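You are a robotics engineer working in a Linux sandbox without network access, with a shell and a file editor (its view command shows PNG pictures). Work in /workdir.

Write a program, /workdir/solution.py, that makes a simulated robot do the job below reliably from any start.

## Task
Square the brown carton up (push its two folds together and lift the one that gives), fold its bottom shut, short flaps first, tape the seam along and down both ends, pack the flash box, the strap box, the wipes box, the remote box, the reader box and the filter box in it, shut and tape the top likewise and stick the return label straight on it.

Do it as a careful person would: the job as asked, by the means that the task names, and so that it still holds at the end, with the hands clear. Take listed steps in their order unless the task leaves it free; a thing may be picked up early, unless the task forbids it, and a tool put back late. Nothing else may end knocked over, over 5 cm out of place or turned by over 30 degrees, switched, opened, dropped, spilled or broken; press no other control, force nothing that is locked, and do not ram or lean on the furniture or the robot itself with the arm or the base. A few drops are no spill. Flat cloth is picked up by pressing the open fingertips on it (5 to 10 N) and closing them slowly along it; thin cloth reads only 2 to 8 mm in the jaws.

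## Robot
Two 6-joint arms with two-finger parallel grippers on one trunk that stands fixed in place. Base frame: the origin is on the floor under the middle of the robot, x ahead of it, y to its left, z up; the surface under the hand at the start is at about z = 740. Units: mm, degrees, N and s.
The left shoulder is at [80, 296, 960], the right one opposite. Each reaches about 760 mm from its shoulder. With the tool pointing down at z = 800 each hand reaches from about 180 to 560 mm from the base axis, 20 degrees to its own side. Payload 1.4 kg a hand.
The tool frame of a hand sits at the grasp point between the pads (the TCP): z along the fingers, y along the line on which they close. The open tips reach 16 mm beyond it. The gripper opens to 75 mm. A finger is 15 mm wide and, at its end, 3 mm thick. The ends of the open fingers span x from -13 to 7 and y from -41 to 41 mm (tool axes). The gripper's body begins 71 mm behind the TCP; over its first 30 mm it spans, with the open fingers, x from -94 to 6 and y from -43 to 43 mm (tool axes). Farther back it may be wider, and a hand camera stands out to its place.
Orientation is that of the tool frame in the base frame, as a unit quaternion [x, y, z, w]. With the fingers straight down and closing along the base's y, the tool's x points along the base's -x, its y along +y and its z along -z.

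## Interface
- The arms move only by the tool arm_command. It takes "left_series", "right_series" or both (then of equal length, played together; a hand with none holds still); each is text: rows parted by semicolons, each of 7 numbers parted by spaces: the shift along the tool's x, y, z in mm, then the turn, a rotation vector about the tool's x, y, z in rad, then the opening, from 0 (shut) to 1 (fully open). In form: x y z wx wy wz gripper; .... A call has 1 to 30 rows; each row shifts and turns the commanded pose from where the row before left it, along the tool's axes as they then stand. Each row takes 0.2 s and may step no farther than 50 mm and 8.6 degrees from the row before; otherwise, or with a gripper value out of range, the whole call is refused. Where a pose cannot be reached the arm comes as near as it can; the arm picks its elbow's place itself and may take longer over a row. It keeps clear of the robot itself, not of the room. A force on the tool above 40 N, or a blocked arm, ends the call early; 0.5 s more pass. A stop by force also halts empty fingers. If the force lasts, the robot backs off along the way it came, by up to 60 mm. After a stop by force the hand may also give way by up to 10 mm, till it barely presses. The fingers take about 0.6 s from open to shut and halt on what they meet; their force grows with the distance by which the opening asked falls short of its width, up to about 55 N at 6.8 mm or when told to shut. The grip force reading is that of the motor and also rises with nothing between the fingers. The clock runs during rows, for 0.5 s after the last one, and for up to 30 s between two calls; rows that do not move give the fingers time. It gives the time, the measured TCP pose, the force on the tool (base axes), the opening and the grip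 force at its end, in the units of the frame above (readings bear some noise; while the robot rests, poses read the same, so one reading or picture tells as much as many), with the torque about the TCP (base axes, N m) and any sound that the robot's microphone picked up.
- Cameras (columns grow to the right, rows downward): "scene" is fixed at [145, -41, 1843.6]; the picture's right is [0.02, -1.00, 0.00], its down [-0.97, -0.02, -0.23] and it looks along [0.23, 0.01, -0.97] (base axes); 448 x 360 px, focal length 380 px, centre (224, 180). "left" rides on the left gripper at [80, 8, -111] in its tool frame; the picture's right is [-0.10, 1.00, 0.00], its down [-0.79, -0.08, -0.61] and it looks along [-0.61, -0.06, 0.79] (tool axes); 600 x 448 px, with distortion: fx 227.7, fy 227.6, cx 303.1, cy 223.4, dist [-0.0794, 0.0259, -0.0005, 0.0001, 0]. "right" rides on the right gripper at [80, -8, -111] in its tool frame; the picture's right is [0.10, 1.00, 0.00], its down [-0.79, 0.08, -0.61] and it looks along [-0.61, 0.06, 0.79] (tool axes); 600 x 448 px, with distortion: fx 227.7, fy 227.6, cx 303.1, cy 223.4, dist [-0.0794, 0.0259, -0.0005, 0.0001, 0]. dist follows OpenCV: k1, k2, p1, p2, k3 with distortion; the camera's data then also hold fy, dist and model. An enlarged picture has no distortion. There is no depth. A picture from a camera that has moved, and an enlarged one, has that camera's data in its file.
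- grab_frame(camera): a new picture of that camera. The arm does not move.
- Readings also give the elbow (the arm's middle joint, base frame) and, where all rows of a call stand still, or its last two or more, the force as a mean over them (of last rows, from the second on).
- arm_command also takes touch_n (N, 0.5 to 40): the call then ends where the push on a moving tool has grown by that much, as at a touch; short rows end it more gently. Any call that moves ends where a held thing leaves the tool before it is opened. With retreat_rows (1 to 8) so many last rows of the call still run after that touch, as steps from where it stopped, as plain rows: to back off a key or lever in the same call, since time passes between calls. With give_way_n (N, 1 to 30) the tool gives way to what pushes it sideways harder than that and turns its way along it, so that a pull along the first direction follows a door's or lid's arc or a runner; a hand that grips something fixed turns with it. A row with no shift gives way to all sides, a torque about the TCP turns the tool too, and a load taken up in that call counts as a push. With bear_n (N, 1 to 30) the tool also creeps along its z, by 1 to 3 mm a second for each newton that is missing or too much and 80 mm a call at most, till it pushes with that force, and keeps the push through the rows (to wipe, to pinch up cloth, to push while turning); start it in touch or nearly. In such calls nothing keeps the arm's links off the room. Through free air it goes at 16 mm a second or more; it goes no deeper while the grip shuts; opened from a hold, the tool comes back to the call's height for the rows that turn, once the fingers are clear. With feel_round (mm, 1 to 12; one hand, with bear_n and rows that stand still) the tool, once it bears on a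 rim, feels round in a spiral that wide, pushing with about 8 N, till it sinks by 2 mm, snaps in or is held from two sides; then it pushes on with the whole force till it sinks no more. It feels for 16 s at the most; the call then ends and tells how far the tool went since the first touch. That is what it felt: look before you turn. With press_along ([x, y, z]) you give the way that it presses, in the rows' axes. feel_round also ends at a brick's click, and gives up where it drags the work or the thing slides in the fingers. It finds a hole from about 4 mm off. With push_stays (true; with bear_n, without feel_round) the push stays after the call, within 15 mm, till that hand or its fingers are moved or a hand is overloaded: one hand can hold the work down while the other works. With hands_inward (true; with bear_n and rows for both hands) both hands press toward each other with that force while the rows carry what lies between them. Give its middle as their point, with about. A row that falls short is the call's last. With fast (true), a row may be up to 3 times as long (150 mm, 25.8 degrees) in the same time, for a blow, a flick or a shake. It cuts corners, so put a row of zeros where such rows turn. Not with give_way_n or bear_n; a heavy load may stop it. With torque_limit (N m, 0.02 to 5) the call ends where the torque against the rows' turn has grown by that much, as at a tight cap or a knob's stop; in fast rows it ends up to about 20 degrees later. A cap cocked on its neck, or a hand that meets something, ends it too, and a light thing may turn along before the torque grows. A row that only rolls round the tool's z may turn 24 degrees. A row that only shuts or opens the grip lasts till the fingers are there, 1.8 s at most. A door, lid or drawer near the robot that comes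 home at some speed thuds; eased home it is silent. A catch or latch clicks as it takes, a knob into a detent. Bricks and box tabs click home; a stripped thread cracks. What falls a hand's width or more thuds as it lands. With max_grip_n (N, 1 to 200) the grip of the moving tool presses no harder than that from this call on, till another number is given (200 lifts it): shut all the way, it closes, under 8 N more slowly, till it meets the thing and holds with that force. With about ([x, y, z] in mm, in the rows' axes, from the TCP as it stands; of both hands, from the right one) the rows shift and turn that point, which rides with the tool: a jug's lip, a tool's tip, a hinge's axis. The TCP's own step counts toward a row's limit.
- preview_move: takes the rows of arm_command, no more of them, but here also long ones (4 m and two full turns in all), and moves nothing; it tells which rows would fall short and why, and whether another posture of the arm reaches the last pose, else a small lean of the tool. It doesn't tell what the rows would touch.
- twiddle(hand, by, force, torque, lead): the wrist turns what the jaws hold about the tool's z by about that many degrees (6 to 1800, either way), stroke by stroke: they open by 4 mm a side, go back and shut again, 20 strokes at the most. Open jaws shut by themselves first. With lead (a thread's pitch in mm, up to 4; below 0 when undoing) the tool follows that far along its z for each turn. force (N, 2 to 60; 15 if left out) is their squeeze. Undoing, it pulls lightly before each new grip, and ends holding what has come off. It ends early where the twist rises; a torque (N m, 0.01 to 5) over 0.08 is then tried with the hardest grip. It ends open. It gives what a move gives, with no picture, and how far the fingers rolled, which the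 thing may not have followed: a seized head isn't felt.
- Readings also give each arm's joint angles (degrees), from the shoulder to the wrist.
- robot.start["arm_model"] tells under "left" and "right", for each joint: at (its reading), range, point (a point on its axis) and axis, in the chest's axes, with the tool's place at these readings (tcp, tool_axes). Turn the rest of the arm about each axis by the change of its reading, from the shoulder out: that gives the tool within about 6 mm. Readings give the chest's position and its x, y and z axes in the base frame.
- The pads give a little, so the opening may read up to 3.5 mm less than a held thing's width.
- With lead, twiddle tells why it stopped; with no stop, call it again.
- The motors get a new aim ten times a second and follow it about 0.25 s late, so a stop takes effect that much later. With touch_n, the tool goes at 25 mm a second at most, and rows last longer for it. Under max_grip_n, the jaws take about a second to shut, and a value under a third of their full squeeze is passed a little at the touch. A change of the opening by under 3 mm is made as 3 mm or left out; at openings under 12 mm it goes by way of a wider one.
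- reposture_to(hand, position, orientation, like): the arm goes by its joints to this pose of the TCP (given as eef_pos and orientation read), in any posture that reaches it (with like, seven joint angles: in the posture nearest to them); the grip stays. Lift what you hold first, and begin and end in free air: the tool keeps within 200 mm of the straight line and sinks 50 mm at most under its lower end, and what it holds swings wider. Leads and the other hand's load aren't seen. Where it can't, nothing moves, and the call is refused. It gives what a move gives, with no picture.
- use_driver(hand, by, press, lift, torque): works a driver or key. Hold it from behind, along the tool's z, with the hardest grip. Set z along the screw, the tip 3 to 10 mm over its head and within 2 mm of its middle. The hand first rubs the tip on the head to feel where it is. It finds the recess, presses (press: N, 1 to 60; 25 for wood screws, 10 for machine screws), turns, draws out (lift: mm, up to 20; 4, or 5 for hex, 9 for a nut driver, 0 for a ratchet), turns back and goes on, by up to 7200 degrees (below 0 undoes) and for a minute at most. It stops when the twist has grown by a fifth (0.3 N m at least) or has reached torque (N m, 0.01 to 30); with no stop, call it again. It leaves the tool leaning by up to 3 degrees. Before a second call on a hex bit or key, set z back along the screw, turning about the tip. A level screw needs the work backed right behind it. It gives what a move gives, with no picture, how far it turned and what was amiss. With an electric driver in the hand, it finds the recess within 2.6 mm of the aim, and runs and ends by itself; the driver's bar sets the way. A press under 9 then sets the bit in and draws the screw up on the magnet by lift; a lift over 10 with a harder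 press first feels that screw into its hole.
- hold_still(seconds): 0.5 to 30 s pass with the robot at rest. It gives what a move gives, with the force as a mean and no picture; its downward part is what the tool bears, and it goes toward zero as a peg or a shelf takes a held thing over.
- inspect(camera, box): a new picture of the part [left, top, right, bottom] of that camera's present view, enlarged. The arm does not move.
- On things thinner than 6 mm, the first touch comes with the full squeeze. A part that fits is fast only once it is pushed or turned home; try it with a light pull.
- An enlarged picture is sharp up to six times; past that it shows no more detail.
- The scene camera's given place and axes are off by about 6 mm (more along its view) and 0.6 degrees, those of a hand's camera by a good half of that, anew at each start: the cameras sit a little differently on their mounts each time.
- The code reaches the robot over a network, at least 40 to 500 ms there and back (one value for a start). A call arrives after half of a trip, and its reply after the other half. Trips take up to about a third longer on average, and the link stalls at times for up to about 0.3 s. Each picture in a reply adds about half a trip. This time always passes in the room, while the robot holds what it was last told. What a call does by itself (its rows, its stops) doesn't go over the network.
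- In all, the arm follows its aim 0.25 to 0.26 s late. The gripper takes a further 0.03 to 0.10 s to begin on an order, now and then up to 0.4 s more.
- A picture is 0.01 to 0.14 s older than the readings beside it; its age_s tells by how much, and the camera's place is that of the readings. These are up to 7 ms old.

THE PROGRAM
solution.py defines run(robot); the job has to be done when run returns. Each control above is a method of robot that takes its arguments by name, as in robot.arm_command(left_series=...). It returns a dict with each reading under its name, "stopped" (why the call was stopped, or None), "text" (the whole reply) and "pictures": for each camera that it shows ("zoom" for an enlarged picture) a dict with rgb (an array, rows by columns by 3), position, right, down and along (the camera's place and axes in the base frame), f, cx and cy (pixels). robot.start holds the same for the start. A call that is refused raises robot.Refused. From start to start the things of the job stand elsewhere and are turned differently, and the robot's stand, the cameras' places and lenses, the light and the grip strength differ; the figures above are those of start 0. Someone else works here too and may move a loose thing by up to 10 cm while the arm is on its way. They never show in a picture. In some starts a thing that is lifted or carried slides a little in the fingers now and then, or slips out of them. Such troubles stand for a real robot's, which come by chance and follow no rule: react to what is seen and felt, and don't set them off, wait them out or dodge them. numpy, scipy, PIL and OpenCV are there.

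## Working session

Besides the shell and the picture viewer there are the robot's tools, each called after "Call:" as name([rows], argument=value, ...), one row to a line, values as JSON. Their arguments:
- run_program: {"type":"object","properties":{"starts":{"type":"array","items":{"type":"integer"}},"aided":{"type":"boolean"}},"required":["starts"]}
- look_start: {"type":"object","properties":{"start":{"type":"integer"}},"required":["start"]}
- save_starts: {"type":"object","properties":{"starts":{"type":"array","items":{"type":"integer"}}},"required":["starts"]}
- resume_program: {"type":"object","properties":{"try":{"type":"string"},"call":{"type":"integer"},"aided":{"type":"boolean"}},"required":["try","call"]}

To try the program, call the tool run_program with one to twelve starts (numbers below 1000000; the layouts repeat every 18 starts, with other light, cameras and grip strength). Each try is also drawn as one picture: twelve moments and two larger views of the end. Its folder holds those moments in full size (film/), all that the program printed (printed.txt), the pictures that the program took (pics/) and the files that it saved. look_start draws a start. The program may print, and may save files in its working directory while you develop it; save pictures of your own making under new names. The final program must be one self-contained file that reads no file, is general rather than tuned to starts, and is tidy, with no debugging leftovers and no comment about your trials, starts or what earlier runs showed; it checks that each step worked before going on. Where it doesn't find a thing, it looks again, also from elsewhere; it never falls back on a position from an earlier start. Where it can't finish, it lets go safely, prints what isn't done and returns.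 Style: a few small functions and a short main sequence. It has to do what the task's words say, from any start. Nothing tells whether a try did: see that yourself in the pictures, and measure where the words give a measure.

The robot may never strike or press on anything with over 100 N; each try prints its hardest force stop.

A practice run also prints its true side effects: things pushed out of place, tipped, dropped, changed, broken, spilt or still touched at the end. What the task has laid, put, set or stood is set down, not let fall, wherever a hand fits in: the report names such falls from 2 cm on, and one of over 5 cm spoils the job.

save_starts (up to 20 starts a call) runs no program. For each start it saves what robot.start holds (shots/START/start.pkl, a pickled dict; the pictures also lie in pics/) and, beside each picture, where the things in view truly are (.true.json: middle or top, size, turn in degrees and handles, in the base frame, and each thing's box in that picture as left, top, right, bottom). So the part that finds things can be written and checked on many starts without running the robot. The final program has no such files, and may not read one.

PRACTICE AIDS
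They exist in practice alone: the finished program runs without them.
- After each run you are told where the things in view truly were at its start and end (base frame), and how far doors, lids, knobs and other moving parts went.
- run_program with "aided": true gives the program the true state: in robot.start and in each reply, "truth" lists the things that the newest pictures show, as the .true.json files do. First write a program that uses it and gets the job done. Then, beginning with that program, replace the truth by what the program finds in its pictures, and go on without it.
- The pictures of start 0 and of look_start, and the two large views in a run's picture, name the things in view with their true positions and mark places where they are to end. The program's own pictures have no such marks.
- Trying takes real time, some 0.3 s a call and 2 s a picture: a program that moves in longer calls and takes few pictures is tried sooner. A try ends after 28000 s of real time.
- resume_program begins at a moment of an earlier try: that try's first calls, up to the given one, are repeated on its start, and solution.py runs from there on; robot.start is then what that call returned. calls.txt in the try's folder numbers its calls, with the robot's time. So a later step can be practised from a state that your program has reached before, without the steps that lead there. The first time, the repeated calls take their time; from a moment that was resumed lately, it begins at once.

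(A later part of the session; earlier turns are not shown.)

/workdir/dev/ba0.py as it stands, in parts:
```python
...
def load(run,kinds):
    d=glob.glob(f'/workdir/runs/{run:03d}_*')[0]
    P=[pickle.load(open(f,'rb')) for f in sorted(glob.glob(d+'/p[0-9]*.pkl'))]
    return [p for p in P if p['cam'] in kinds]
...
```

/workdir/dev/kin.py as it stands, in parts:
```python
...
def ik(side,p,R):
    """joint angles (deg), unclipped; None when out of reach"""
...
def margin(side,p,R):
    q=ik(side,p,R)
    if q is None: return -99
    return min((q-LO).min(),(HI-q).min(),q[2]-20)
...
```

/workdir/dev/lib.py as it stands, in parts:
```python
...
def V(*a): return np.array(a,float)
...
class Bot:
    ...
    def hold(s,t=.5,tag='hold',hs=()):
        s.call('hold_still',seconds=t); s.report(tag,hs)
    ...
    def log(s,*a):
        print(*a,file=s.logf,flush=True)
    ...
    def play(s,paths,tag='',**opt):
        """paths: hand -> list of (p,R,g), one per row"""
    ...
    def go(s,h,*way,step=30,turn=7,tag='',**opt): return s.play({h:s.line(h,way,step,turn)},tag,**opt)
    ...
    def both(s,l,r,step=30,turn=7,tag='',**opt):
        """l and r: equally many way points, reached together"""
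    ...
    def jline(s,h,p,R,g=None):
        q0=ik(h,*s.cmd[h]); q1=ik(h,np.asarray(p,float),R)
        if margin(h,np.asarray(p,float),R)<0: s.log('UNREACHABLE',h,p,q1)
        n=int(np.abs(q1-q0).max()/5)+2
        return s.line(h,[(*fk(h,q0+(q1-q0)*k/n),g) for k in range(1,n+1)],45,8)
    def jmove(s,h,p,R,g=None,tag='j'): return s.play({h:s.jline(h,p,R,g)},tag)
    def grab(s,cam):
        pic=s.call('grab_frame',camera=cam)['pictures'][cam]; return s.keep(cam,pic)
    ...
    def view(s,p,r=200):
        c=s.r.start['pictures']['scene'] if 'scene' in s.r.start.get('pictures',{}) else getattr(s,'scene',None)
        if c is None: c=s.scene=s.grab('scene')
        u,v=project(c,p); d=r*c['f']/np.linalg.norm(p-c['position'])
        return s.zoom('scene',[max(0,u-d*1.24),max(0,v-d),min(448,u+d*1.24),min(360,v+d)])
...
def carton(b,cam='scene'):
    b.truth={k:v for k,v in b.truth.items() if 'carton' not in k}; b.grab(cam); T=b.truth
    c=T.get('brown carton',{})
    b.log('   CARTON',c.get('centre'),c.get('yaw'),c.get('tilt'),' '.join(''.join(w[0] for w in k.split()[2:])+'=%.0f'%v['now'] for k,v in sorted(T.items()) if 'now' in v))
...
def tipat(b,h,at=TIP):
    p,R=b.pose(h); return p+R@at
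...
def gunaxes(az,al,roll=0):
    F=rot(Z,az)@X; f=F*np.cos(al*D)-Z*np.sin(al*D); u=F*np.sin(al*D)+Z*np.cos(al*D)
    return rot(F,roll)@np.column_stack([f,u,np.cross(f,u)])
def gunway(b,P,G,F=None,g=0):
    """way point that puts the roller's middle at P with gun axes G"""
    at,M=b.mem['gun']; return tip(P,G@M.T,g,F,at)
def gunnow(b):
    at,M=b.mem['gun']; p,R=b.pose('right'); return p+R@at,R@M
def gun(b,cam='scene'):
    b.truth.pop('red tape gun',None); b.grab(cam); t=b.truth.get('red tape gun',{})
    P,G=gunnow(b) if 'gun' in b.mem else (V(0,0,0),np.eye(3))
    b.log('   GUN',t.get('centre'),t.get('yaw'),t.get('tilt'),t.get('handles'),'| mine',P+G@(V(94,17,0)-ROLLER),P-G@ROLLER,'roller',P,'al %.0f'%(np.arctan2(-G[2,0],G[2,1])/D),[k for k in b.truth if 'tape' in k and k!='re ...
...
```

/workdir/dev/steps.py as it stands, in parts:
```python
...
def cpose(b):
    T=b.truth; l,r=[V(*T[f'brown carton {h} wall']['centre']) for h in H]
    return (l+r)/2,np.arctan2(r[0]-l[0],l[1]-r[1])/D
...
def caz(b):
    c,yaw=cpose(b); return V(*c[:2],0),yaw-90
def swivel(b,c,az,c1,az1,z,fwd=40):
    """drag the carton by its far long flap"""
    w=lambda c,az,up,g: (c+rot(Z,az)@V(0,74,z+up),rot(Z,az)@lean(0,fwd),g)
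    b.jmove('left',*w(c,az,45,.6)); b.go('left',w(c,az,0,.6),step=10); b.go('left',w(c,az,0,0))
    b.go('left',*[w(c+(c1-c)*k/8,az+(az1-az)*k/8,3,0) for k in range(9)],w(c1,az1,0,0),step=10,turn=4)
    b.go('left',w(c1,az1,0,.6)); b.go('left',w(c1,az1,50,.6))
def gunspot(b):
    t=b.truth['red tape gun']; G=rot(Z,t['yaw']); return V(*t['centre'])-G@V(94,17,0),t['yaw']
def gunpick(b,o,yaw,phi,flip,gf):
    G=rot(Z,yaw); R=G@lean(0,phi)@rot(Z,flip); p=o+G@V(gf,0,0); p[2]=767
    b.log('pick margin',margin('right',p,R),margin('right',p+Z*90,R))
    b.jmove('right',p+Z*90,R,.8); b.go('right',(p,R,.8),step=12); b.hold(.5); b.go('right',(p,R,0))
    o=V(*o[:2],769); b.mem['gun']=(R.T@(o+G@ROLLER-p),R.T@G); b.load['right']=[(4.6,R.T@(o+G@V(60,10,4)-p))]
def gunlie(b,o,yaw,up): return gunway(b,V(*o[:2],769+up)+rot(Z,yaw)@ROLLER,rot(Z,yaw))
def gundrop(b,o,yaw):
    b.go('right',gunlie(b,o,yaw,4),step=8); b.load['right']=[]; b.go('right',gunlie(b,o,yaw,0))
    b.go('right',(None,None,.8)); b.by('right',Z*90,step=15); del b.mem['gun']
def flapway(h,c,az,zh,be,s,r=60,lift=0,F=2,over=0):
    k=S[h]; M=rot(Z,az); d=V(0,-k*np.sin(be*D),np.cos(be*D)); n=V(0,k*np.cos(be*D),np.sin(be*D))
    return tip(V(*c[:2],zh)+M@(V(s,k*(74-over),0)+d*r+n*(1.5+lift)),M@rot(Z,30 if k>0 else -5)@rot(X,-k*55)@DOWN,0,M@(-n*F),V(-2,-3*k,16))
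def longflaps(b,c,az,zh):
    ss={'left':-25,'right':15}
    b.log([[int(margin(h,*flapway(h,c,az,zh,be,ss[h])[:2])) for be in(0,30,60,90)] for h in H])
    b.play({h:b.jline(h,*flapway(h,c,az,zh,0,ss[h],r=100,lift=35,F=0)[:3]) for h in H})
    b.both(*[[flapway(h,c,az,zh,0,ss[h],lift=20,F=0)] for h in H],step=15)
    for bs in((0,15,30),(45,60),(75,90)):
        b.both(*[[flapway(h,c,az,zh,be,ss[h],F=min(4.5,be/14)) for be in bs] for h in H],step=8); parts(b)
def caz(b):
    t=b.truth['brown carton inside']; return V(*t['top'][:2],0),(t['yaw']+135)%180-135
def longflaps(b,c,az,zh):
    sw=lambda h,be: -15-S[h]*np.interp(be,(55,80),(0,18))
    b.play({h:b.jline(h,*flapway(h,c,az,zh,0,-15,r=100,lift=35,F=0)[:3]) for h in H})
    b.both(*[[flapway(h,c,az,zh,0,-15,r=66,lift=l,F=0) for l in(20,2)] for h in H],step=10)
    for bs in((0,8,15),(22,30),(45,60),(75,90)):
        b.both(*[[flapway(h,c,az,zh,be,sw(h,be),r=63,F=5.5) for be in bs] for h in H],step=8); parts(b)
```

Call:
resume_program(try="054_start0", call=58, aided=true)

```text
start 0: the program ran to its end; ended at 275 s after 49 calls; force stops 0; side effects: none; picture: runs/061_start0/film.png
truly, at the start (base frame, mm): brown carton middle [400.0, 5.0, 742.0], turned -90.0 degrees; flash box middle [530.0, 314.0, 764.0], turned -90.0 degrees; brown carton inside top [355.0, 5.0, 818.0], turned -90.0 degrees; strap box middle [530.0, 224.0, 760.0], turned -90.0 degrees; wipes box middle [325.0, 314.0, 758.0], turned -90.0 degrees; remote box middle [317.0, 224.0, 757.0], turned -90.0 degrees; reader box middle [420.0, 224.0, 755.0], turned -90.0 degrees; filter box middle [425.0, 314.0, 754.0], turned -90.0 degrees; return label middle [474.0, -510.0, 815.0], turned -90.0 degrees; brown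 carton front bottom flap middle [311.0, 5.0, 742.0], turned to 0.0 degrees (shut 90.0, open 0.0); brown carton left bottom flap middle [315.0, 40.0, 748.0], turned to 0.0 degrees (shut 90.0, open 0.0); brown carton back bottom flap middle [311.0, -145.0, 751.0], turned to 0.0 degrees (shut 90.0, open 0.0); brown carton left wall middle [400.0, 40.0, 748.0], turned to 2.0 degrees (shut 90.0, open 0.0); brown carton back wall middle [400.0, -145.0, 751.0], turned to 178.0 degrees (shut 90.0, open 0.0); loan tray middle [425.0, 270.0, 746.0], turned -90.0 degrees; brown carton front top flap middle [489.0, 5.0, 742.0], turned to 0.0 degrees (shut 90.0, open 0.0)
truly, at the end (base frame, mm): brown carton middle [335.0, -5.0, 866.0], turned -89.0 degrees; flash box middle [530.0, 314.0, 764.0], turned -90.0 degrees; brown carton inside top [412.0, -3.0, 911.0], turned -89.0 degrees; wipes box middle [325.0, 314.0, 758.0], turned -90.0 degrees; remote box middle [317.0, 224.0, 757.0], turned -90.0 degrees; reader box middle [420.0, 224.0, 755.0], turned -90.0 degrees; return label middle [474.0, -510.0, 815.0], turned -90.0 degrees; brown carton right bottom flap middle [415.0, -80.0, 922.0], turned to 77.0 degrees (shut 90.0, open 0.0); brown carton left bottom flap middle [409.0, 69.0, 921.0], turned to 77.8 degrees (shut 90.0, open 0.0); brown carton right wall middle [415.0, -117.0, 866.0], turned to 87.9 degrees (shut 90.0, open 0.0); brown carton front bottom flap middle [335.0, -5.0, 955.0], turned to 0.3 degrees (shut 90.0, open 0.0); brown carton left wall middle [409.0, 106.0, 866.0], turned to 87.9 degrees (shut 90.0, open 0.0); brown carton back bottom flap middle [489.0, -6.0, 955.0], turned to 0.0 degrees (shut 90.0, open 0.0); brown carton back wall middle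 [489.0, -6.0, 866.0], turned to 92.1 degrees (shut 90.0, open 0.0); brown carton right top flap middle [414.0, -117.0, 782.0], turned to -0.0 degrees (shut 90.0, open 0.0); brown carton left top flap middle [409.0, 106.0, 782.0], turned to -0.0 degrees (shut 90.0, open 0.0)
truly, parts that move: brown carton front bottom flap turns from 90 (shut) to 0 (open) degrees: 0 at the start, 0 to 0.4 on the way, 0.3 at the end; brown carton left bottom flap turns from 90 (shut) to 0 (open) degrees: 0 at the start, 0 to 129.1 on the way, 77.8 at the end; brown carton back bottom flap turns from 90 (shut) to 0 (open) degrees: 0 at the start, 0 to 0 on the way, 0 at the end; brown carton left wall turns from 90 (shut) to 0 (open) degrees: 2 at the start, 2 to 88.7 on the way, 87.9 at the end; brown carton back wall turns from 90 (shut) to 0 (open) degrees: 178 at the start, 91.3 to 178 on the way, 92.1 at the end; brown carton front top flap turns from 90 (shut) to 0 (open) degrees: 0 at the start, 0 to 0 on the way, 0 at the end; brown carton right bottom flap turns from 90 (shut) to 0 (open) degrees: 0.9 at the start, 0.9 to 127.6 on the way, 77 at the end; brown carton right wall turns from 90 (shut) to 0 (open) degrees: 88.7 at the start, 87.9 to 88.7 on the way, 87.9 at the end
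```

```bash
cd /workdir; W=230 tools/l 200 | grep '>>'
```

```text
>> at 112 0 95.8 [('right bottom flap', 123.3), ('left bottom flap', 122.5)]
>> rest 99.6 [('left bottom flap', 65.7), ('right bottom flap', 65.8)]
>> at 112 5 109.0 [('right bottom flap', 125.1), ('left bottom flap', 127.5)]
>> rest 112.8 [('right bottom flap', 74.6), ('left bottom flap', 76.0)]
>> at 112 10 127.3 [('left bottom flap', 129.1), ('right bottom flap', 126.6)]
>> rest 131.0 [('right bottom flap', 76.3), ('left bottom flap', 77.9)]
>> at 112 20 155.4 [('left bottom flap', 128.9), ('right bottom flap', 126.2)]
>> rest 159.2 [('right bottom flap', 76.3), ('left bottom flap', 77.9)]
>> at 112 30 193.6 [('left bottom flap', 129.0), ('right bottom flap', 126.0)]
>> rest 197.4 [('right bottom flap', 76.3), ('left bottom flap', 77.9)]
>> at 112 30 231.8 [('left bottom flap', 128.9), ('right bottom flap', 127.6)]
>> rest 235.6 [('right bottom flap', 77.0), ('left bottom flap', 77.9)]
>> at 112 30 270.1 [('left bottom flap', 128.1), ('right bottom flap', 126.8)]
>> rest 273.9 [('right bottom flap', 77.0), ('left bottom flap', 77.8)]
```

```bash
cd /workdir/dev; cat >> steps.py <<'E'
def flaps(b,tag=''):
    b.truth={k:v for k,v in b.truth.items() if 'carton' not in k}; b.grab('scene'); b.grab('left'); b.grab('right')
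    b.log('>>',tag,b.last['t'],' '.join(''.join(w[0] for w in k.split()[2:])+'=%.1f'%v['now'] for k,v in sorted(b.truth.items()) if 'now' in v),b.truth.get('brown carton inside'),[v for k,v in b.truth.items() if 'tape' in k and k!='red tape gun'])
def shortflaps(b,c,yaw,zh,deep=138,fwd=20):
    M=rot(Z,yaw)
    def w(h,be,r=62,lift=0):
        s=S[h]; d=V(0,-s*np.sin(be*D),np.cos(be*D)); n=V(0,s*np.cos(be*D),np.sin(be*D))
        side=np.interp(be,(0,80,150,170),(45,30,18,8)); f=np.interp(be,(0,60,150),(fwd,8,3))
        return tip(V(*c[:2],zh)+M@(V(0,s*110,0)+d*r+n*(1.5+lift)),M@rot(Y,-f)@rot(X,-s*side)@DOWN@rot(Z,90*s),0,M@(-n*(3 if be>5 and not lift else 0)))
    b.play({h:b.jline(h,*w(h,0,lift=30)[:3]) for h in H})
    b.both(*[[w(h,x) for x in np.linspace(0,deep,12)] for h in H],step=10); b.hold(9); flaps(b)
    b.log([np.arctan2(110-S[h]*(M.T@(tipat(b,h)-c))[1],tipat(b,h)[2]-zh)/D for h in H])
    b.both(*[[w(h,be,lift=2) for be in(125,105,85)]+[w(h,90,lift=120)] for h in H],step=10); flaps(b)
def home(b,hs=H): b.play({h:b.jline(h,*fk(h,V(-20,0,110,60,90,0)),0) for h in hs})
E
cat > exp.py <<'E'
from steps import *
def run(robot):
    b=Bot(robot)
    c,yaw=cpose(b); shortflaps(b,c,yaw,913); home(b); gun(b)
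    o,yaw=gunspot(b)
    gunpick(b,o,yaw,10,0,45); o1=V(305,-425,0)
    b.go('right',gunlie(b,o,yaw,30),gunlie(b,o1,80,30),step=12,turn=5); gundrop(b,o1,80)
    b.jmove('right',*fk('right',V(30,0,110,60,90,0))); gun(b); b.mem['park']=gunspot(b); home(b,['right']); carton(b)
    c,az=caz(b); swivel(b,c,az,V(458,22,0),-22,980,55); home(b,['left']); carton(b); b.mem['c']=c,az=caz(b); b.hold()
    longflaps(b,c,az,915.5); b.hold(9); flaps(b); b.view(c+Z*900,200)
E
```

```text
(no output)
```

Call:
resume_program(try="054_start0", call=58, aided=true)

```text
start 0: the program ran to its end; ended at 191 s after 50 calls; force stops 0; side effects: rt carton back bottom is still touched; rt carton front bottom is still touched; picture: runs/062_start0/film.png
truly, at the start (base frame, mm): brown carton middle [400.0, 5.0, 742.0], turned -90.0 degrees; flash box middle [530.0, 314.0, 764.0], turned -90.0 degrees; brown carton inside top [355.0, 5.0, 818.0], turned -90.0 degrees; strap box middle [530.0, 224.0, 760.0], turned -90.0 degrees; wipes box middle [325.0, 314.0, 758.0], turned -90.0 degrees; remote box middle [317.0, 224.0, 757.0], turned -90.0 degrees; reader box middle [420.0, 224.0, 755.0], turned -90.0 degrees; filter box middle [425.0, 314.0, 754.0], turned -90.0 degrees; return label middle [474.0, -510.0, 815.0], turned -90.0 degrees; brown carton front bottom flap middle [311.0, 5.0, 742.0], turned to 0.0 degrees (shut 90.0, open 0.0); brown carton left bottom flap middle [315.0, 40.0, 748.0], turned to 0.0 degrees (shut 90.0, open 0.0); brown carton back bottom flap middle [311.0, -145.0, 751.0], turned to 0.0 degrees (shut 90.0, open 0.0); brown carton left wall middle [400.0, 40.0, 748.0], turned to 2.0 degrees (shut 90.0, open 0.0); brown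 carton back wall middle [400.0, -145.0, 751.0], turned to 178.0 degrees (shut 90.0, open 0.0); loan tray middle [425.0, 270.0, 746.0], turned -90.0 degrees; brown carton front top flap middle [489.0, 5.0, 742.0], turned to 0.0 degrees (shut 90.0, open 0.0)
truly, at the end (base frame, mm): brown carton middle [418.0, -59.0, 866.0], turned -21.0 degrees; brown carton inside top [446.0, 13.0, 911.0], turned -21.0 degrees; strap box middle [530.0, 224.0, 760.0], turned -90.0 degrees; wipes box middle [325.0, 314.0, 758.0], turned -90.0 degrees; remote box middle [317.0, 224.0, 757.0], turned -90.0 degrees; reader box middle [420.0, 224.0, 755.0], turned -90.0 degrees; filter box middle [425.0, 314.0, 754.0], turned -90.0 degrees; return label middle [474.0, -510.0, 815.0], turned -90.0 degrees; brown carton front bottom flap middle [432.0, -23.0, 917.0], turned to 90.3 degrees (shut 90.0, open 0.0); brown carton back bottom flap middle [459.0, 49.0, 917.0], turned to 90.3 degrees (shut 90.0, open 0.0); brown carton left bottom flap middle [377.0, 40.0, 913.0], turned to 90.0 degrees (shut 90.0, open 0.0); brown carton back wall middle [473.0, 85.0, 866.0], turned to 89.7 degrees (shut 90.0, open 0.0); brown carton right bottom flap middle [514.0, -14.0, 913.0], turned to 90.0 degrees (shut 90.0, open 0.0); brown carton left wall middle [341.0, 54.0, 866.0], turned to 90.3 degrees (shut 90.0, open 0.0); brown carton right wall middle [550.0, -28.0, 866.0], turned to 90.3 degrees (shut 90.0, open 0.0); brown carton back top flap middle [473.0, 84.0, 778.0], turned to 0.4 degrees (shut 90.0, open 0.0)
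truly, parts that move: brown carton front bottom flap turns from 90 (shut) to 0 (open) degrees: 0 at the start, 0 to 90.3 on the way, 90.3 at the end; brown carton left bottom flap turns from 90 (shut) to 0 (open) degrees: 0 at the start, 0 to 144.6 on the way, 90 at the end; brown carton back bottom flap turns from 90 (shut) to 0 (open) degrees: 0 at the start, 0 to 90.3 on the way, 90.3 at the end; brown carton left wall turns from 90 (shut) to 0 (open) degrees: 2 at the start, 2 to 90.3 on the way, 90.3 at the end; brown carton back wall turns from 90 (shut) to 0 (open) degrees: 178 at the start, 89.7 to 178 on the way, 89.7 at the end; brown carton front top flap turns from 90 (shut) to 0 (open) degrees: 0 at the start, 0 to 2.1 on the way, 2.1 at the end; brown carton right bottom flap turns from 90 (shut) to 0 (open) degrees: 0.9 at the start, 0.9 to 143.4 on the way, 90 at the end; brown carton right wall turns from 90 (shut) to 0 (open) degrees: 88.7 at the start, 87.4 to 90.3 on the way, 90.3 at the end
```

```bash
cd /workdir; W=230 tools/l 200 | sed -n '4,10p'; W=230 tools/l 24; tools/pm.py -k scenez -s 1.5
```

```text
#59 t=91.5 r tip[415.6 -143.7 973.] e[1.2 0.8 -1.9] r[-0.2 0.5 -0.2] F[-0.6 0.6 -0.7] w0.0 q[9 0 113 39 48 -74] 
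#60 t=97.2 l tip[411.5 64.3 866.9] e[-0.1 -0.1 -1.] r[0. -0.2 0.1] F[-0.4 -2.3 1.5] w0.0 q[32 28 93 46 75 -52] 
#60 t=97.2 r tip[415.3 -70.2 868.6] e[1.9 0.2 0.6] r[0.1 -0. -0.] F[-1.7 2. 1.1] w0.0 q[30 26 95 45 73 -55] 
>> 106.9 bbf=0.0 bw=91.3 fbf=0.4 lbf=144.6 ltf=0.0 lw=88.7 rbf=143.4 rtf=-0.0 rw=88.7 {'name': 'brown carton inside', 'top': [412.0, -4.0, 911.0], 'size': [208.0, 138.0], 'yaw': -89.0} []
[np.float64(138.14297874969336), np.float64(136.06937705607507)]
#65 t=112.5 l tip[412.6 45.3 1033.6] e[0.6 0.4 -1.] r[-0.3 -0.8 -0.3] F[-1.2 1.1 -2.1] w0.0 q[32 22 65 72 70 -52] 
#65 t=112.5 r tip[415.4 -50.1 1035.6] e[2.2 0.7 1.1] r[0.4 -0.4 0.4] F[-1.5 -1.4 -0.7] w0.0 q[30 21 66 72 67 -54] 
/workdir/runs/062_start0
#89 t=161.6 l tip[499.9 84.4 1016.2] e[0.3 -0.6 -5.6] r[0.6 0.4 -0.3] F[-1.1 1.2 -0.8] w44.5 q[28 8 102 16 95 6] 
#90 t=164.5 l tip[321.9 393.7 934.6] e[4.2 -0.2 -1.4] r[0.6 -0.1 -0.1] F[1.3 -0.1 0.6] w0.0 q[-19 0 111 59 91 5] 
 CARTON [420.0, -52.0, 866.0] -23.0 90 bbf=1 bw=93 lbf=87 lw=87
#93 t=169.3 l tip[477.8 127. 1011.8] e[-1.5 -0.5 -0.6] r[0.3 -0.5 -0.3] F[0.2 0.7 0.] w0.0 q[3 34 67 65 36 20] 
#93 t=169.3 r tip[395.6 -77.8 1010.4] e[3. -0.1 -1.9] r[-0.1 0.5 -0.2] F[1. 0.4 0.4] w0.0 q[12 -2 120 19 50 60] 
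#94 t=171.3 l tip[468.5 98.5 974.1] e[2.2 1.4 -4.4] r[0.1 -0.1 -0.1] F[2.2 0.4 0.3] w0.0 q[6 32 80 50 37 26] 
#94 t=171.3 r tip[405.1 -48.4 977.2] e[-0.4 -1.1 -1.2] r[-0. 0.5 -0.] F[-0.3 -2. 0.7] w0.0 q[16 3 123 8 54 65] 
#95 t=173.1 l tip[463.7 84.6 969.9] e[4.4 4.3 -3.7] r[0.5 -0.1 0.3] F[3.5 6. 1.6] w0.0 q[8 31 83 45 38 30] 
#95 t=173.1 r tip[414. -32.3 975.2] e[1.3 -2. 1.4] r[0.3 -0.3 -0.] F[-2.5 -5.5 1.] w0.0 q[19 6 121 6 55 67] 
 CARTON [419.0, -57.0, 866.0] -21.0 90 bbf=15 bw=92 fbf=19 lbf=87 lw=88 rbf=87 rw=88
 bw[479. 85. 866.] lw[345. 55. 866.] rw[553. -26. 866.]
#97 t=174.6 l tip[460.8 72.9 964.3] e[7.2 6.6 -3.3] r[1. -1.2 0.9] F[3.8 6.9 3.5] w0.0 q[10 29 87 39 40 33] 
#97 t=174.6 r tip[418.4 -17.9 966.4] e[-0.2 -1.7 -1.3] r[0. 0.3 0.2] F[-2.3 -5.4 2.8] w0.0 q[21 9 119 4 56 68] 
 CARTON [419.0, -57.0, 866.0] -21.0 90 bbf=29 bw=92 fbf=36 lbf=88 lw=88 rbf=87 rw=88
 bw[478. 85. 866.] lw[344. 54. 866.] rw[553. -27. 866.]
#99 t=176.9 l tip[452.1 52.8 941.3] e[10.9 6.7 -3.7] r[1.5 -1.8 1.2] F[3.5 5.1 4.7] w0.0 q[13 28 94 30 42 37] 
#99 t=176.9 r tip[426. 0.2 937.3] e[-4.8 -3.6 -7.4] r[-1.1 2. -0.1] F[-2.5 -4.3 3.8] w0.0 q[23 15 118 1 58 70] 
 CARTON [418.0, -57.0, 866.0] -21.0 90 bbf=66 bw=92 fbf=73 lbf=89 lw=88 rbf=89 rw=88
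 bw[478. 84. 866.] lw[344. 54. 866.] rw[552. -27. 866.]
#101 t=179.2 l tip[436.8 46.8 920.1] e[12.2 3.7 6.] r[0.3 -2.8 1.3] F[1.5 2.4 8.1] w0.0 q[14 27 102 20 42 39] 
#101 t=179.2 r tip[445.4 9.4 919.4] e[-2.4 2.2 5.3] r[0.7 0.2 1.] F[-2.7 -0.5 6.5] w0.0 q[23 21 116 -6 57 69] 
 CARTON [418.0, -59.0, 866.0] -21.0 90 bbf=90 bw=90 fbf=90 lbf=90 lw=90 rbf=90 rw=90
 bw[473. 85. 866.] lw[341. 54. 866.] rw[550. -28. 866.]
>> 189.2 bbf=90.3 btf=0.4 bw=89.7 fbf=90.3 ftf=2.1 lbf=90.0 lw=90.3 rbf=90.0 rw=90.3 {'name': 'brown carton inside', 'top': [446.0, 13.0, 911.0], 'size': [208.0, 138.0], 'yaw': -21.0} []
/workdir/runs/062_start0 (672, 540) 1
```

View /workdir/pics/m.png

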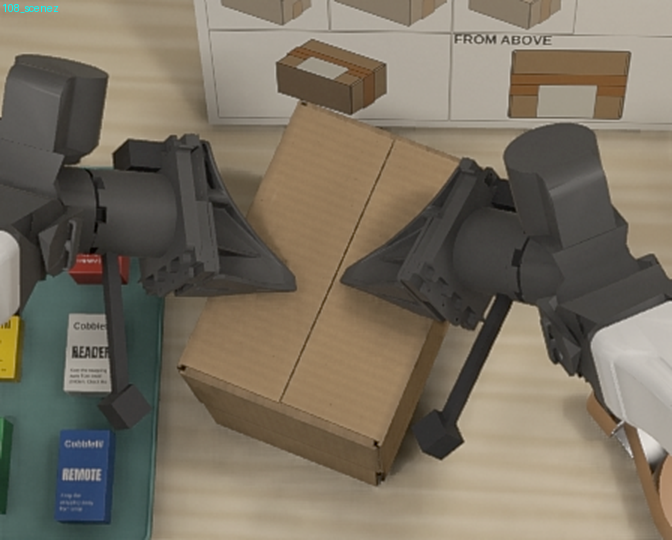

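```bash
cd /workdir/dev; cat >> steps.py <<'E'
def pin(b,s,y,F,up=0,Fy=0):
    c,az=b.mem['c']; M=rot(Z,az)
    return tip(V(*c[:2],b.mem['top']+up)+M@V(s,y,0),M@rot(Z,22)@rot(X,-59)@DOWN,0,M@V(0,Fy,-F),V(-2,-3,16))
def gw(b,s,z,al,F=(0,0),y=0):
    c,az=b.mem['c']; M=rot(Z,az)
    return gunway(b,V(*c[:2],b.mem['top']+z)+M@V(s,y,0),gunaxes(az,al),M@V(F[0],0,F[1]))
def gunrel(b,tag=''):
    c,az=b.mem['c']; M=rot(Z,az); P,G=gunnow(b); G=M.T@G
    b.log('   roller',tag,M.T@(P-V(*c[:2],b.mem['top'])),'al %.1f'%(np.arctan2(-G[2,0],G[2,1])/D),'n',G[:,2]/D,'F',M.T@b.F('right'))
E
cat > exp.py <<'E'
from steps import *
def run(robot):
    b=Bot(robot)
    b.mem['c']=c,az=caz(b); b.mem['top']=918.5
    b.go('left',pin(b,-35,12,3,2),pin(b,-40,-14,3,3,-1),step=6); b.go('left',pin(b,-40,-14,11)); flaps(b)
    b.go('right',flapway('right',c,az,915.5,90,5,r=40,lift=20,F=0),flapway('right',c,az,915.5,90,5,r=-60,lift=80,F=0),step=12); flaps(b)
    b.jmove('right',*fk('right',V(-20,0,110,60,90,60)),.8)
    o,yaw=b.mem['park']; gunpick(b,o,yaw,15,180,50)
    b.go('right',gunlie(b,o,yaw,200),step=15); gun(b)
    b.log([int(margin('right',*gw(b,s,z,al)[:2])) for s,z,al in((165,70,82),(150,-50,82),(122,-50,82),(110,12,75),(0,12,60),(-122,-55,42))])
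    b.jmove('right',*gw(b,165,70,82)[:3]); gun(b); gunrel(b)
    b.go('right',gw(b,145,0,82),gw(b,145,-50,82),step=12); b.hold(); gun(b); gunrel(b); b.view(c+Z*900,200); b.grab('right'); b.grab('left')
E
```

```text
(no output)
```

Call:
resume_program(try="062_start0", call=103, aided=true)

```text
start 0: the program ran to its end; ended at 211 s after 16 calls; force stops 0; side effects: rt carton front bottom is still touched; rt gun is still touched; rt carton back bottom is still touched; picture: runs/063_start0/film.png
truly, at the start (base frame, mm): brown carton middle [400.0, 5.0, 742.0], turned -90.0 degrees; flash box middle [530.0, 314.0, 764.0], turned -90.0 degrees; brown carton inside top [355.0, 5.0, 818.0], turned -90.0 degrees; strap box middle [530.0, 224.0, 760.0], turned -90.0 degrees; wipes box middle [325.0, 314.0, 758.0], turned -90.0 degrees; remote box middle [317.0, 224.0, 757.0], turned -90.0 degrees; reader box middle [420.0, 224.0, 755.0], turned -90.0 degrees; filter box middle [425.0, 314.0, 754.0], turned -90.0 degrees; return label middle [474.0, -510.0, 815.0], turned -90.0 degrees; brown carton front bottom flap middle [311.0, 5.0, 742.0], turned to 0.0 degrees (shut 90.0, open 0.0); brown carton left bottom flap middle [315.0, 40.0, 748.0], turned to 0.0 degrees (shut 90.0, open 0.0); brown carton back bottom flap middle [311.0, -145.0, 751.0], turned to 0.0 degrees (shut 90.0, open 0.0); brown carton left wall middle [400.0, 40.0, 748.0], turned to 2.0 degrees (shut 90.0, open 0.0); brown carton back wall middle [400.0, -145.0, 751.0], turned to 178.0 degrees (shut 90.0, open 0.0); loan tray middle [425.0, 270.0, 746.0], turned -90.0 degrees; brown carton front top flap middle [489.0, 5.0, 742.0], turned to 0.0 degrees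 (shut 90.0, open 0.0)
truly, at the end (base frame, mm): brown carton middle [417.0, -62.0, 866.0], turned -21.0 degrees; flash box middle [530.0, 314.0, 764.0], turned -90.0 degrees; brown carton inside top [445.0, 10.0, 911.0], turned -21.0 degrees; wipes box middle [325.0, 314.0, 758.0], turned -90.0 degrees; remote box middle [317.0, 224.0, 757.0], turned -90.0 degrees; reader box middle [420.0, 224.0, 755.0], turned -90.0 degrees; filter box middle [425.0, 314.0, 754.0], turned -90.0 degrees; return label middle [474.0, -510.0, 815.0], turned -90.0 degrees; brown carton left bottom flap middle [376.0, 37.0, 913.0], turned to 90.0 degrees (shut 90.0, open 0.0); brown carton front bottom flap middle [431.0, -26.0, 917.0], turned to 90.3 degrees (shut 90.0, open 0.0); brown carton back bottom flap middle [458.0, 46.0, 919.0], turned to 87.2 degrees (shut 90.0, open 0.0); red tape gun middle [309.0, -331.0, 962.0], turned 79.0 degrees; brown carton left wall middle [340.0, 51.0, 866.0], turned to 90.3 degrees (shut 90.0, open 0.0); brown carton back wall middle [472.0, 82.0, 866.0], turned to 89.7 degrees (shut 90.0, open 0.0); brown carton right bottom flap middle [513.0, -17.0, 913.0], turned to 90.0 degrees (shut 90.0, open 0.0); brown carton left top flap middle [340.0, 51.0, 781.0], turned to 0.0 degrees (shut 90.0, open 0.0)
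truly, parts that move: brown carton front bottom flap turns from 90 (shut) to 0 (open) degrees: 0 at the start, 0 to 90.3 on the way, 90.3 at the end; brown carton left bottom flap turns from 90 (shut) to 0 (open) degrees: 0 at the start, 0 to 144.6 on the way, 90 at the end; brown carton back bottom flap turns from 90 (shut) to 0 (open) degrees: 0 at the start, 0 to 90.3 on the way, 87.2 at the end; brown carton left wall turns from 90 (shut) to 0 (open) degrees: 2 at the start, 2 to 90.3 on the way, 90.3 at the end; brown carton back wall turns from 90 (shut) to 0 (open) degrees: 178 at the start, 89.7 to 178 on the way, 89.7 at the end; brown carton front top flap turns from 90 (shut) to 0 (open) degrees: 0 at the start, 0 to 4.3 on the way, 4.2 at the end; brown carton right bottom flap turns from 90 (shut) to 0 (open) degrees: 0.9 at the start, 0.9 to 143.4 on the way, 90 at the end; brown carton right wall turns from 90 (shut) to 0 (open) degrees: 88.7 at the start, 87.4 to 90.3 on the way, 90.3 at the end
```

```bash
cd /workdir; W=230 tools/l 30; ls runs/063_start0/*.pkl | tail -3; tools/pm.py -s 1.2 124-140
```

```text
/workdir/runs/063_start0
resumed from /workdir/runs/062_start0/state.pk 103
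#104 t=191.3 l tip[409.3 14. 922.5] e[5.4 -0.9 3.9] r[-0.6 -1.4 0.2] F[2.7 1.7 5.2] w0.0 q[18 28 103 18 36 38] 
#105 t=192.5 l tip[409.7 14.9 918.7] e[5.8 -0.1 3.3] r[0.2 -1.2 0.3] F[0.6 -0.3 12.5] w0.0 q[18 29 103 18 37 38] 
>> 192.5 bbf=87.1 bw=89.7 fbf=90.3 ftf=4.1 lbf=90.0 ltf=0.0 lw=90.3 rbf=90.0 rw=90.3 {'name': 'brown carton inside', 'top': [445.0, 10.0, 911.0], 'size': [208.0, 138.0], 'yaw': -21.0} []
#109 t=197.0 r tip[404.6 -113.3 990.2] e[2.5 1.4 -3.8] r[0.1 0.6 -0.1] F[-0.9 0.6 -0.7] w0.0 q[5 2 119 22 44 51] 
>> 197.0 bbf=87.2 bw=89.7 fbf=90.3 ftf=4.3 lbf=90.0 ltf=0.0 lw=90.3 rbf=90.0 {'name': 'brown carton inside', 'top': [445.0, 10.0, 911.0], 'size': [208.0, 138.0], 'yaw': -21.0} []
#113 t=200.5 j r tip[352. -365.5 936.1] e[2.6 1.1 -3.4] r[0.1 0.2 0.3] F[-0.4 0.2 -0.5] w59.5 q[-21 0 112 57 89 64] 
pick margin 46.20898131529239 38.67112939436727
#114 t=202.1 j r tip[320.4 -371.9 840.2] e[2.6 0.2 0.2] r[-0.3 -0.2 0.6] F[-1.2 1.1 0.2] w59.5 q[-34 15 123 48 76 71] 
#115 t=204.4 r tip[320.4 -372.5 750.6] e[2.6 -0.4 0.6] r[-0.3 0. 0.6] F[-0.6 0.2 0.8] w59.5 q[-34 29 128 28 76 71] 
#117 t=206.9 r tip[319.5 -370.8 750.1] e[1.8 1.1 0.1] r[0.2 0.4 0.4] F[0. 0.5 0.1] w21.8 q[-34 30 128 28 75 71] 
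#118 t=210.4 r tip[321.5 -373.3 946.4] e[3.7 -1. -3.6] r[-0.8 -0.2 0.2] F[0.5 -0.3 -5.1] w21.8 q[-34 6 108 72 76 71] 
 GUN [309.0, -331.0, 962.0] 79.0 1 [[309.0, -426.0, 964.0]] | mine [312.5 -329. 964.7] [311.6 -424.5 966.1] roller [389.1 -196.5 963.] al 116 []
[-99, 38, 40, 45, 60, 34]
UNREACHABLE right [607.2 -46.8 1179.8] None
Traceback (most recent call last):
 File "solution.py", line 4, in run
 try: exp.run(robot)
 ~~~~~~~^^^^^^^
 File "/workdir/dev/exp.py", line 11, in run
 b.jmove('right',*gw(b,165,70,82)[:3]); gun(b); gunrel(b)
 ~~~~~~~^^^^^^^^^^^^^^^^^^^^^^^^^^^^^^
 File "/workdir/dev/lib.py", line 135, in jmove
 def jmove(s,h,p,R,g=None,tag='j'): return s.play({h:s.jline(h,p,R,g)},tag)
 ~~~~~~~^^^^^^^^^
 File "/workdir/dev/lib.py", line 133, in jline
 n=int(np.abs(q1-q0).max()/5)+2
 ~~^~~
TypeError: unsupported operand type(s) for -: 'NoneType' and 'float'
runs/063_start0/p111_left.pkl
runs/063_start0/p112_right.pkl
runs/063_start0/p119_scene.pklTraceback (most recent call last):
  File "/workdir/tools/pm.py", line 24, in <module>
    W=max(i.width for i in ims)
ValueError: max() iterable argument is empty
```

View /workdir/pics/m.png

```text
The path /workdir/pics/m.png does not exist. Please provide a valid path.
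```

```bash
cd /workdir/dev; cat > dry.py <<'E'
"""dry.py run call: plays exp.run on ideal arms from a saved state, to catch errors and reach faults"""
import sys,os; from lib import *
import lib
run,call=int(sys.argv[1]),int(sys.argv[2])
with open(glob.glob(f'/workdir/runs/{run:03d}_*/state.pk')[0],'rb') as f:
    while 1:
        k,st=pickle.load(f)
        if st['n']==call: break
class Fake:
    def __init__(s):
        s.p=dict(st['raw']); s.g=dict(st['grip']); s.t=k[0]; s.start=s.read(); s.start['left_eef_pos'],s.start['right_eef_pos']=k[1:]
    def read(s):
        r=dict(t=round(s.t,1),stopped=None)
        for h,(p,R) in s.p.items():
            q=ik(h,p,R); r.update({h+'_eef_pos':list(p),h+'_orientation':Rot.from_matrix(R).as_quat(),h+'_joint angles':list(np.insert(q,2,0)),h+'_wrist_force':[0,0,0.],h+'_gripper_width':75*s.g[h],h+'_grip_force':0})
        return r
    def arm_command(s,**k):
        for h in s.p:
            for row in k.get(h+'_series','').split(';'):
                if not row: continue
                v=V(*row.split()); p,R=s.p[h]; s.p[h]=(p+R@v[:3],R@Rot.from_rotvec(v[3:6]).as_matrix()); s.g[h]=v[6]; s.t+=.2
                assert np.linalg.norm(v[:3])<=50 and np.linalg.norm(v[3:6])<=8.6*D,('LONG ROW',h,v)
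        return s.read()
    def hold_still(s,**k): return s.read()
    def grab_frame(s,camera,**k):
        c=dict(position=V(0,0,1800),right=X,down=Y,along=-Z,f=300,cx=200,cy=200,rgb=None)
        return dict(pictures={camera:c,'zoom':c},truth=list(st['truth'].values()))
    inspect=grab_frame
os.makedirs('/tmp/dry',exist_ok=True); os.chdir('/tmp/dry')
import exp
try: exp.run(Fake())
finally: os.system("grep -E 'CLIP|UNREACH|argin' log.txt; grep '^#' log.txt | tail -1")
E
cat > exp.py <<'E'
from steps import *
def run(robot):
    b=Bot(robot); c,az=b.mem['c']=caz(b)
    b.jmove('right',*gw(b,150,50,62)[:3]); gun(b); gunrel(b)
    b.go('right',gw(b,150,0,70),gw(b,145,-50,82),step=12); b.hold(); gun(b); gunrel(b); b.view(c+Z*900,200); b.grab('right'); b.grab('left')
    b.go('right',gw(b,121.5,-50,82),gw(b,121.5,-50,82,(-4,0)),step=5); b.hold(); gunrel(b); flaps(b); b.view(c+Z*900,200)
    b.go('right',gw(b,121.5,-20,82,(-4,0)),step=5); gunrel(b); flaps(b)
    b.go('right',gw(b,121.5,0,82,(-4,0)),gw(b,118,8,80,(-4,-4)),gw(b,110,11.5,76,(0,-6)),gw(b,60,11.5,68,(0,-6)),step=5); gunrel(b); flaps(b); b.view(c+Z*900,200)
E
python3 dry.py 63 118
```

```text
#139 t=229.8  r tip[ 467.1   18.3 1096.6] e[ -4.5  -1.7 -17.6] r[-1.2  4.  -0.3] F[0. 0. 0.] w0.0 q[ 28   4 104   2  55 -27]  
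```

Call:
resume_program(try="063_start0", call=118, aided=true)

```text
start 0: the program ran to its end; ended at 242 s after 25 calls; force stops 0; side effects: rt carton front bottom is still touched; rt gun is still touched; rt carton back bottom is still touched; picture: runs/064_start0/film.png
truly, at the start (base frame, mm): brown carton middle [400.0, 5.0, 742.0], turned -90.0 degrees; flash box middle [530.0, 314.0, 764.0], turned -90.0 degrees; brown carton inside top [355.0, 5.0, 818.0], turned -90.0 degrees; strap box middle [530.0, 224.0, 760.0], turned -90.0 degrees; wipes box middle [325.0, 314.0, 758.0], turned -90.0 degrees; remote box middle [317.0, 224.0, 757.0], turned -90.0 degrees; reader box middle [420.0, 224.0, 755.0], turned -90.0 degrees; filter box middle [425.0, 314.0, 754.0], turned -90.0 degrees; return label middle [474.0, -510.0, 815.0], turned -90.0 degrees; brown carton front bottom flap middle [311.0, 5.0, 742.0], turned to 0.0 degrees (shut 90.0, open 0.0); brown carton left bottom flap middle [315.0, 40.0, 748.0], turned to 0.0 degrees (shut 90.0, open 0.0); brown carton back bottom flap middle [311.0, -145.0, 751.0], turned to 0.0 degrees (shut 90.0, open 0.0); brown carton left wall middle [400.0, 40.0, 748.0], turned to 2.0 degrees (shut 90.0, open 0.0); brown carton back wall middle [400.0, -145.0, 751.0], turned to 178.0 degrees (shut 90.0, open 0.0); loan tray middle [425.0, 270.0, 746.0], turned -90.0 degrees; brown carton front top flap middle [489.0, 5.0, 742.0], turned to 0.0 degrees (shut 90.0, open 0.0)
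truly, at the end (base frame, mm): brown carton middle [399.0, -60.0, 866.0], turned -26.0 degrees; flash box middle [530.0, 314.0, 764.0], turned -90.0 degrees; brown carton inside top [432.0, 9.0, 911.0], turned -26.0 degrees; wipes box middle [325.0, 314.0, 758.0], turned -90.0 degrees; remote box middle [317.0, 224.0, 757.0], turned -90.0 degrees; reader box middle [420.0, 224.0, 755.0], turned -90.0 degrees; filter box middle [425.0, 314.0, 754.0], turned -90.0 degrees; return label middle [474.0, -510.0, 815.0], turned -90.0 degrees; brown carton left bottom flap middle [366.0, 41.0, 913.0], turned to 90.0 degrees (shut 90.0, open 0.0); brown carton front bottom flap middle [415.0, -26.0, 917.0], turned to 90.3 degrees (shut 90.0, open 0.0); brown carton back bottom flap middle [449.0, 44.0, 919.0], turned to 87.6 degrees (shut 90.0, open 0.0); red tape gun middle [520.0, -58.0, 1050.0], turned -42.0 degrees; brown carton left wall middle [331.0, 58.0, 866.0], turned to 89.9 degrees (shut 90.0, open 0.0); brown carton back wall middle [465.0, 78.0, 866.0], turned to 90.1 degrees (shut 90.0, open 0.0); brown carton right bottom flap middle [498.0, -23.0, 913.0], turned to 90.0 degrees (shut 90.0, open 0.0); brown carton left top flap middle [331.0, 58.0, 781.0], turned to 0.0 degrees (shut 90.0, open 0.0)
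truly, parts that move: brown carton front bottom flap turns from 90 (shut) to 0 (open) degrees: 0 at the start, 0 to 90.3 on the way, 90.3 at the end; brown carton left bottom flap turns from 90 (shut) to 0 (open) degrees: 0 at the start, 0 to 90 on the way, 90 at the end; brown carton back bottom flap turns from 90 (shut) to 0 (open) degrees: 0 at the start, 0 to 90.3 on the way, 87.6 at the end; brown carton left wall turns from 90 (shut) to 0 (open) degrees: 2 at the start, 2 to 90.3 on the way, 89.9 at the end; brown carton back wall turns from 90 (shut) to 0 (open) degrees: 178 at the start, 89.7 to 178 on the way, 90.1 at the end; brown carton front top flap turns from 90 (shut) to 0 (open) degrees: 0 at the start, 0 to 4.3 on the way, 4.2 at the end; brown carton right bottom flap turns from 90 (shut) to 0 (open) degrees: 90 at the start, 90 to 90 on the way, 90 at the end; brown carton back top flap turns from 90 (shut) to 0 (open) degrees: 0.4 at the start, 0.4 to 0.4 on the way, 0.4 at the end
```

```bash
cd /workdir; W=250 tools/l 30 | sed "s/{'name.*'top'//"; tools/pm.py -s 1.2 -k scenez,left,right 124-127 132 -c 2; tools/pm.py -o m2 -s 1.2 -k scenez,left,right 138-150 -c 2
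```

```text
/workdir/runs/064_start0
resumed from /workdir/runs/063_start0/state.pk 118
#119 t=217.2 j r tip[522.2 -187. 1039.3] e[3.1 0.4 4.] r[-0.1 -1.3 -0.] F[-1. -0.9 -4.5] w21.8 q[2 10 92 30 59 1] 
#120 t=221.1 j r tip[537.7 -5.7 1150.] e[-0.2 -0.3 1.5] r[0.4 0.7 -0.1] F[-1.5 -0.4 -5.1] w21.8 q[21 13 84 8 50 -34] 
 GUN [555.0, -45.0, 1118.0] -24.0 89 [[502.0, -22.0, 1193.0]] | mine [562.7 -35.6 1120.9] [508.4 -14.8 1196.7] roller [582.6 -42.9 969.3] al 63 []
 roller [147.5 -0.1 50.8] al 62.8 n [-0.1 -57.3 -0.1] F [-1.3 -0.9 -5.1]
#122 t=224.2 r tip[594.2 -24.8 1059.1] e[0.2 2.1 1.7] r[0.2 -0.3 0.] F[-3. -0.1 -5.5] w21.8 q[14 30 77 4 39 -22] 
 GUN [602.0, -57.0, 1019.0] -29.0 89 [[574.0, -44.0, 1109.0]] | mine [608.5 -50.4 1020.8] [580.1 -39.9 1111.4] roller [581.5 -39.4 870.5] al 82 []
 roller [145.1 2.8 -48.] al 81.7 n [-0.1 -57.3 -0.2] F [-1. 0.1 -3.5]
#129 t=229.0 r tip[574.5 -18. 1058.3] e[2.6 0.4 0.9] r[0.2 0. 0.4] F[7. -0.6 -3.4] w21.8 q[15 26 83 2 40 -21] 
 roller [123.8 1.9 -49.7] al 82.1 n [0.4 -57.3 -0.2] F [4.8 -0.2 -4.3]
>> 230.2 bbf=87.0 bw=90.0 fbf=90.3 lbf=90.0 lw=90.0 rbf=90.0 : [447.0, 16.0, 911.0], 'size': [208.0, 138.0], 'yaw': -18.0} []
#135 t=233.3 r tip[575.2 -16.8 1083.5] e[3.2 1.7 -3.9] r[0. -0. 0.2] F[3.5 -1.1 -5.6] w21.8 q[16 26 78 8 40 -21] 
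 roller [123.9 2.7 -23.9] al 82.0 n [0.2 -57.3 -0.] F [3.7 0.2 -5.6]
>> 233.3 bbf=87.0 bw=90.0 fbf=90.3 lbf=90.0 lw=90.0 rbf=90.0 : [447.0, 16.0, 911.0], 'size': [208.0, 138.0], 'yaw': -18.0} []
#139 t=240.5 r tip[504.6 -10.7 1079.2] e[31.1 -29.5 -34.2] r[-6.7 -0.9 -6.5] F[5.6 -3.5 -3.3] w21.8 q[25 6 103 1 61 -33] 
 roller [108.6 -40.6 -18.7] al 64.4 n [-6.6 -56.6 5.7] F [6.5 -1.3 -3.3]
>> 240.5 bbf=87.6 bw=90.1 fbf=90.3 lbf=90.0 lw=89.9 rbf=90.0 : [432.0, 9.0, 911.0], 'size': [208.0, 138.0], 'yaw': -26.0} []
/workdir/runs/064_start0 (1156, 864) 3
/workdir/runs/064_start0 (1156, 864) 4
```

View /workdir/pics/m2.png

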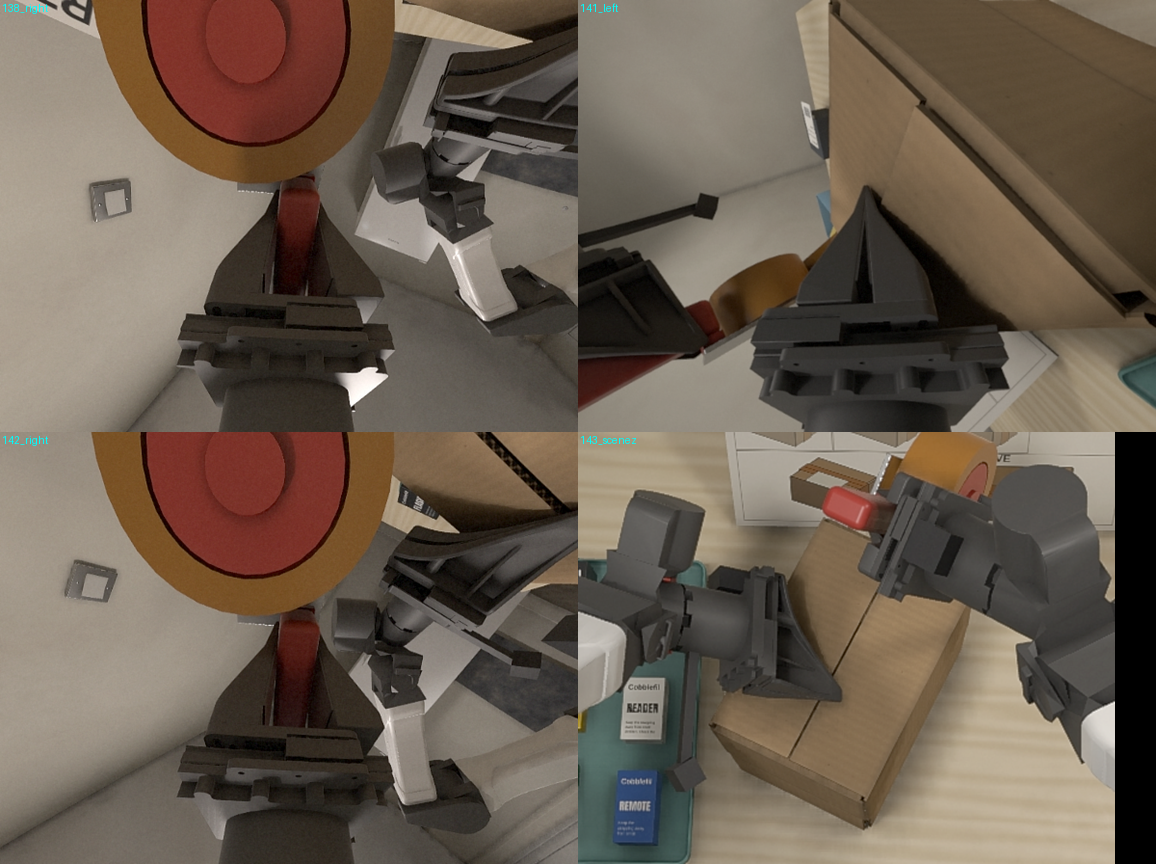

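```bash
cd /workdir/dev; cat > exp.py <<'E'
from steps import *
def run(robot):
    b=Bot(robot); c,az=b.mem['c']=caz(b)
    b.go('right',gw(b,121.5,0,82,(-4,0)),step=5); gunrel(b)
    b.go('right',gw(b,121,14,80,(-2,1)),step=5); gunrel(b)
    b.go('right',gw(b,100,18,76,(0,1)),step=5); gunrel(b)
    b.go('right',gw(b,100,11.5,74,(0,-6)),step=5); gunrel(b)
    b.go('right',gw(b,60,11.5,68,(0,-6)),step=5); gunrel(b)
    b.go('right',gw(b,30,11.5,58,(0,-6)),step=5); gunrel(b); flaps(b); b.view(c+Z*900,200)
E
python3 dry.py 64 135
```

```text
#141 t=242.1  r tip[ 408.1   44.  1082.4] e[ -6.4  -2.3 -22.1] r[-1.6  5.4 -0.3] F[0. 0. 0.] w0.0 q[ 37  -4 116  -5  63 -32]  
```

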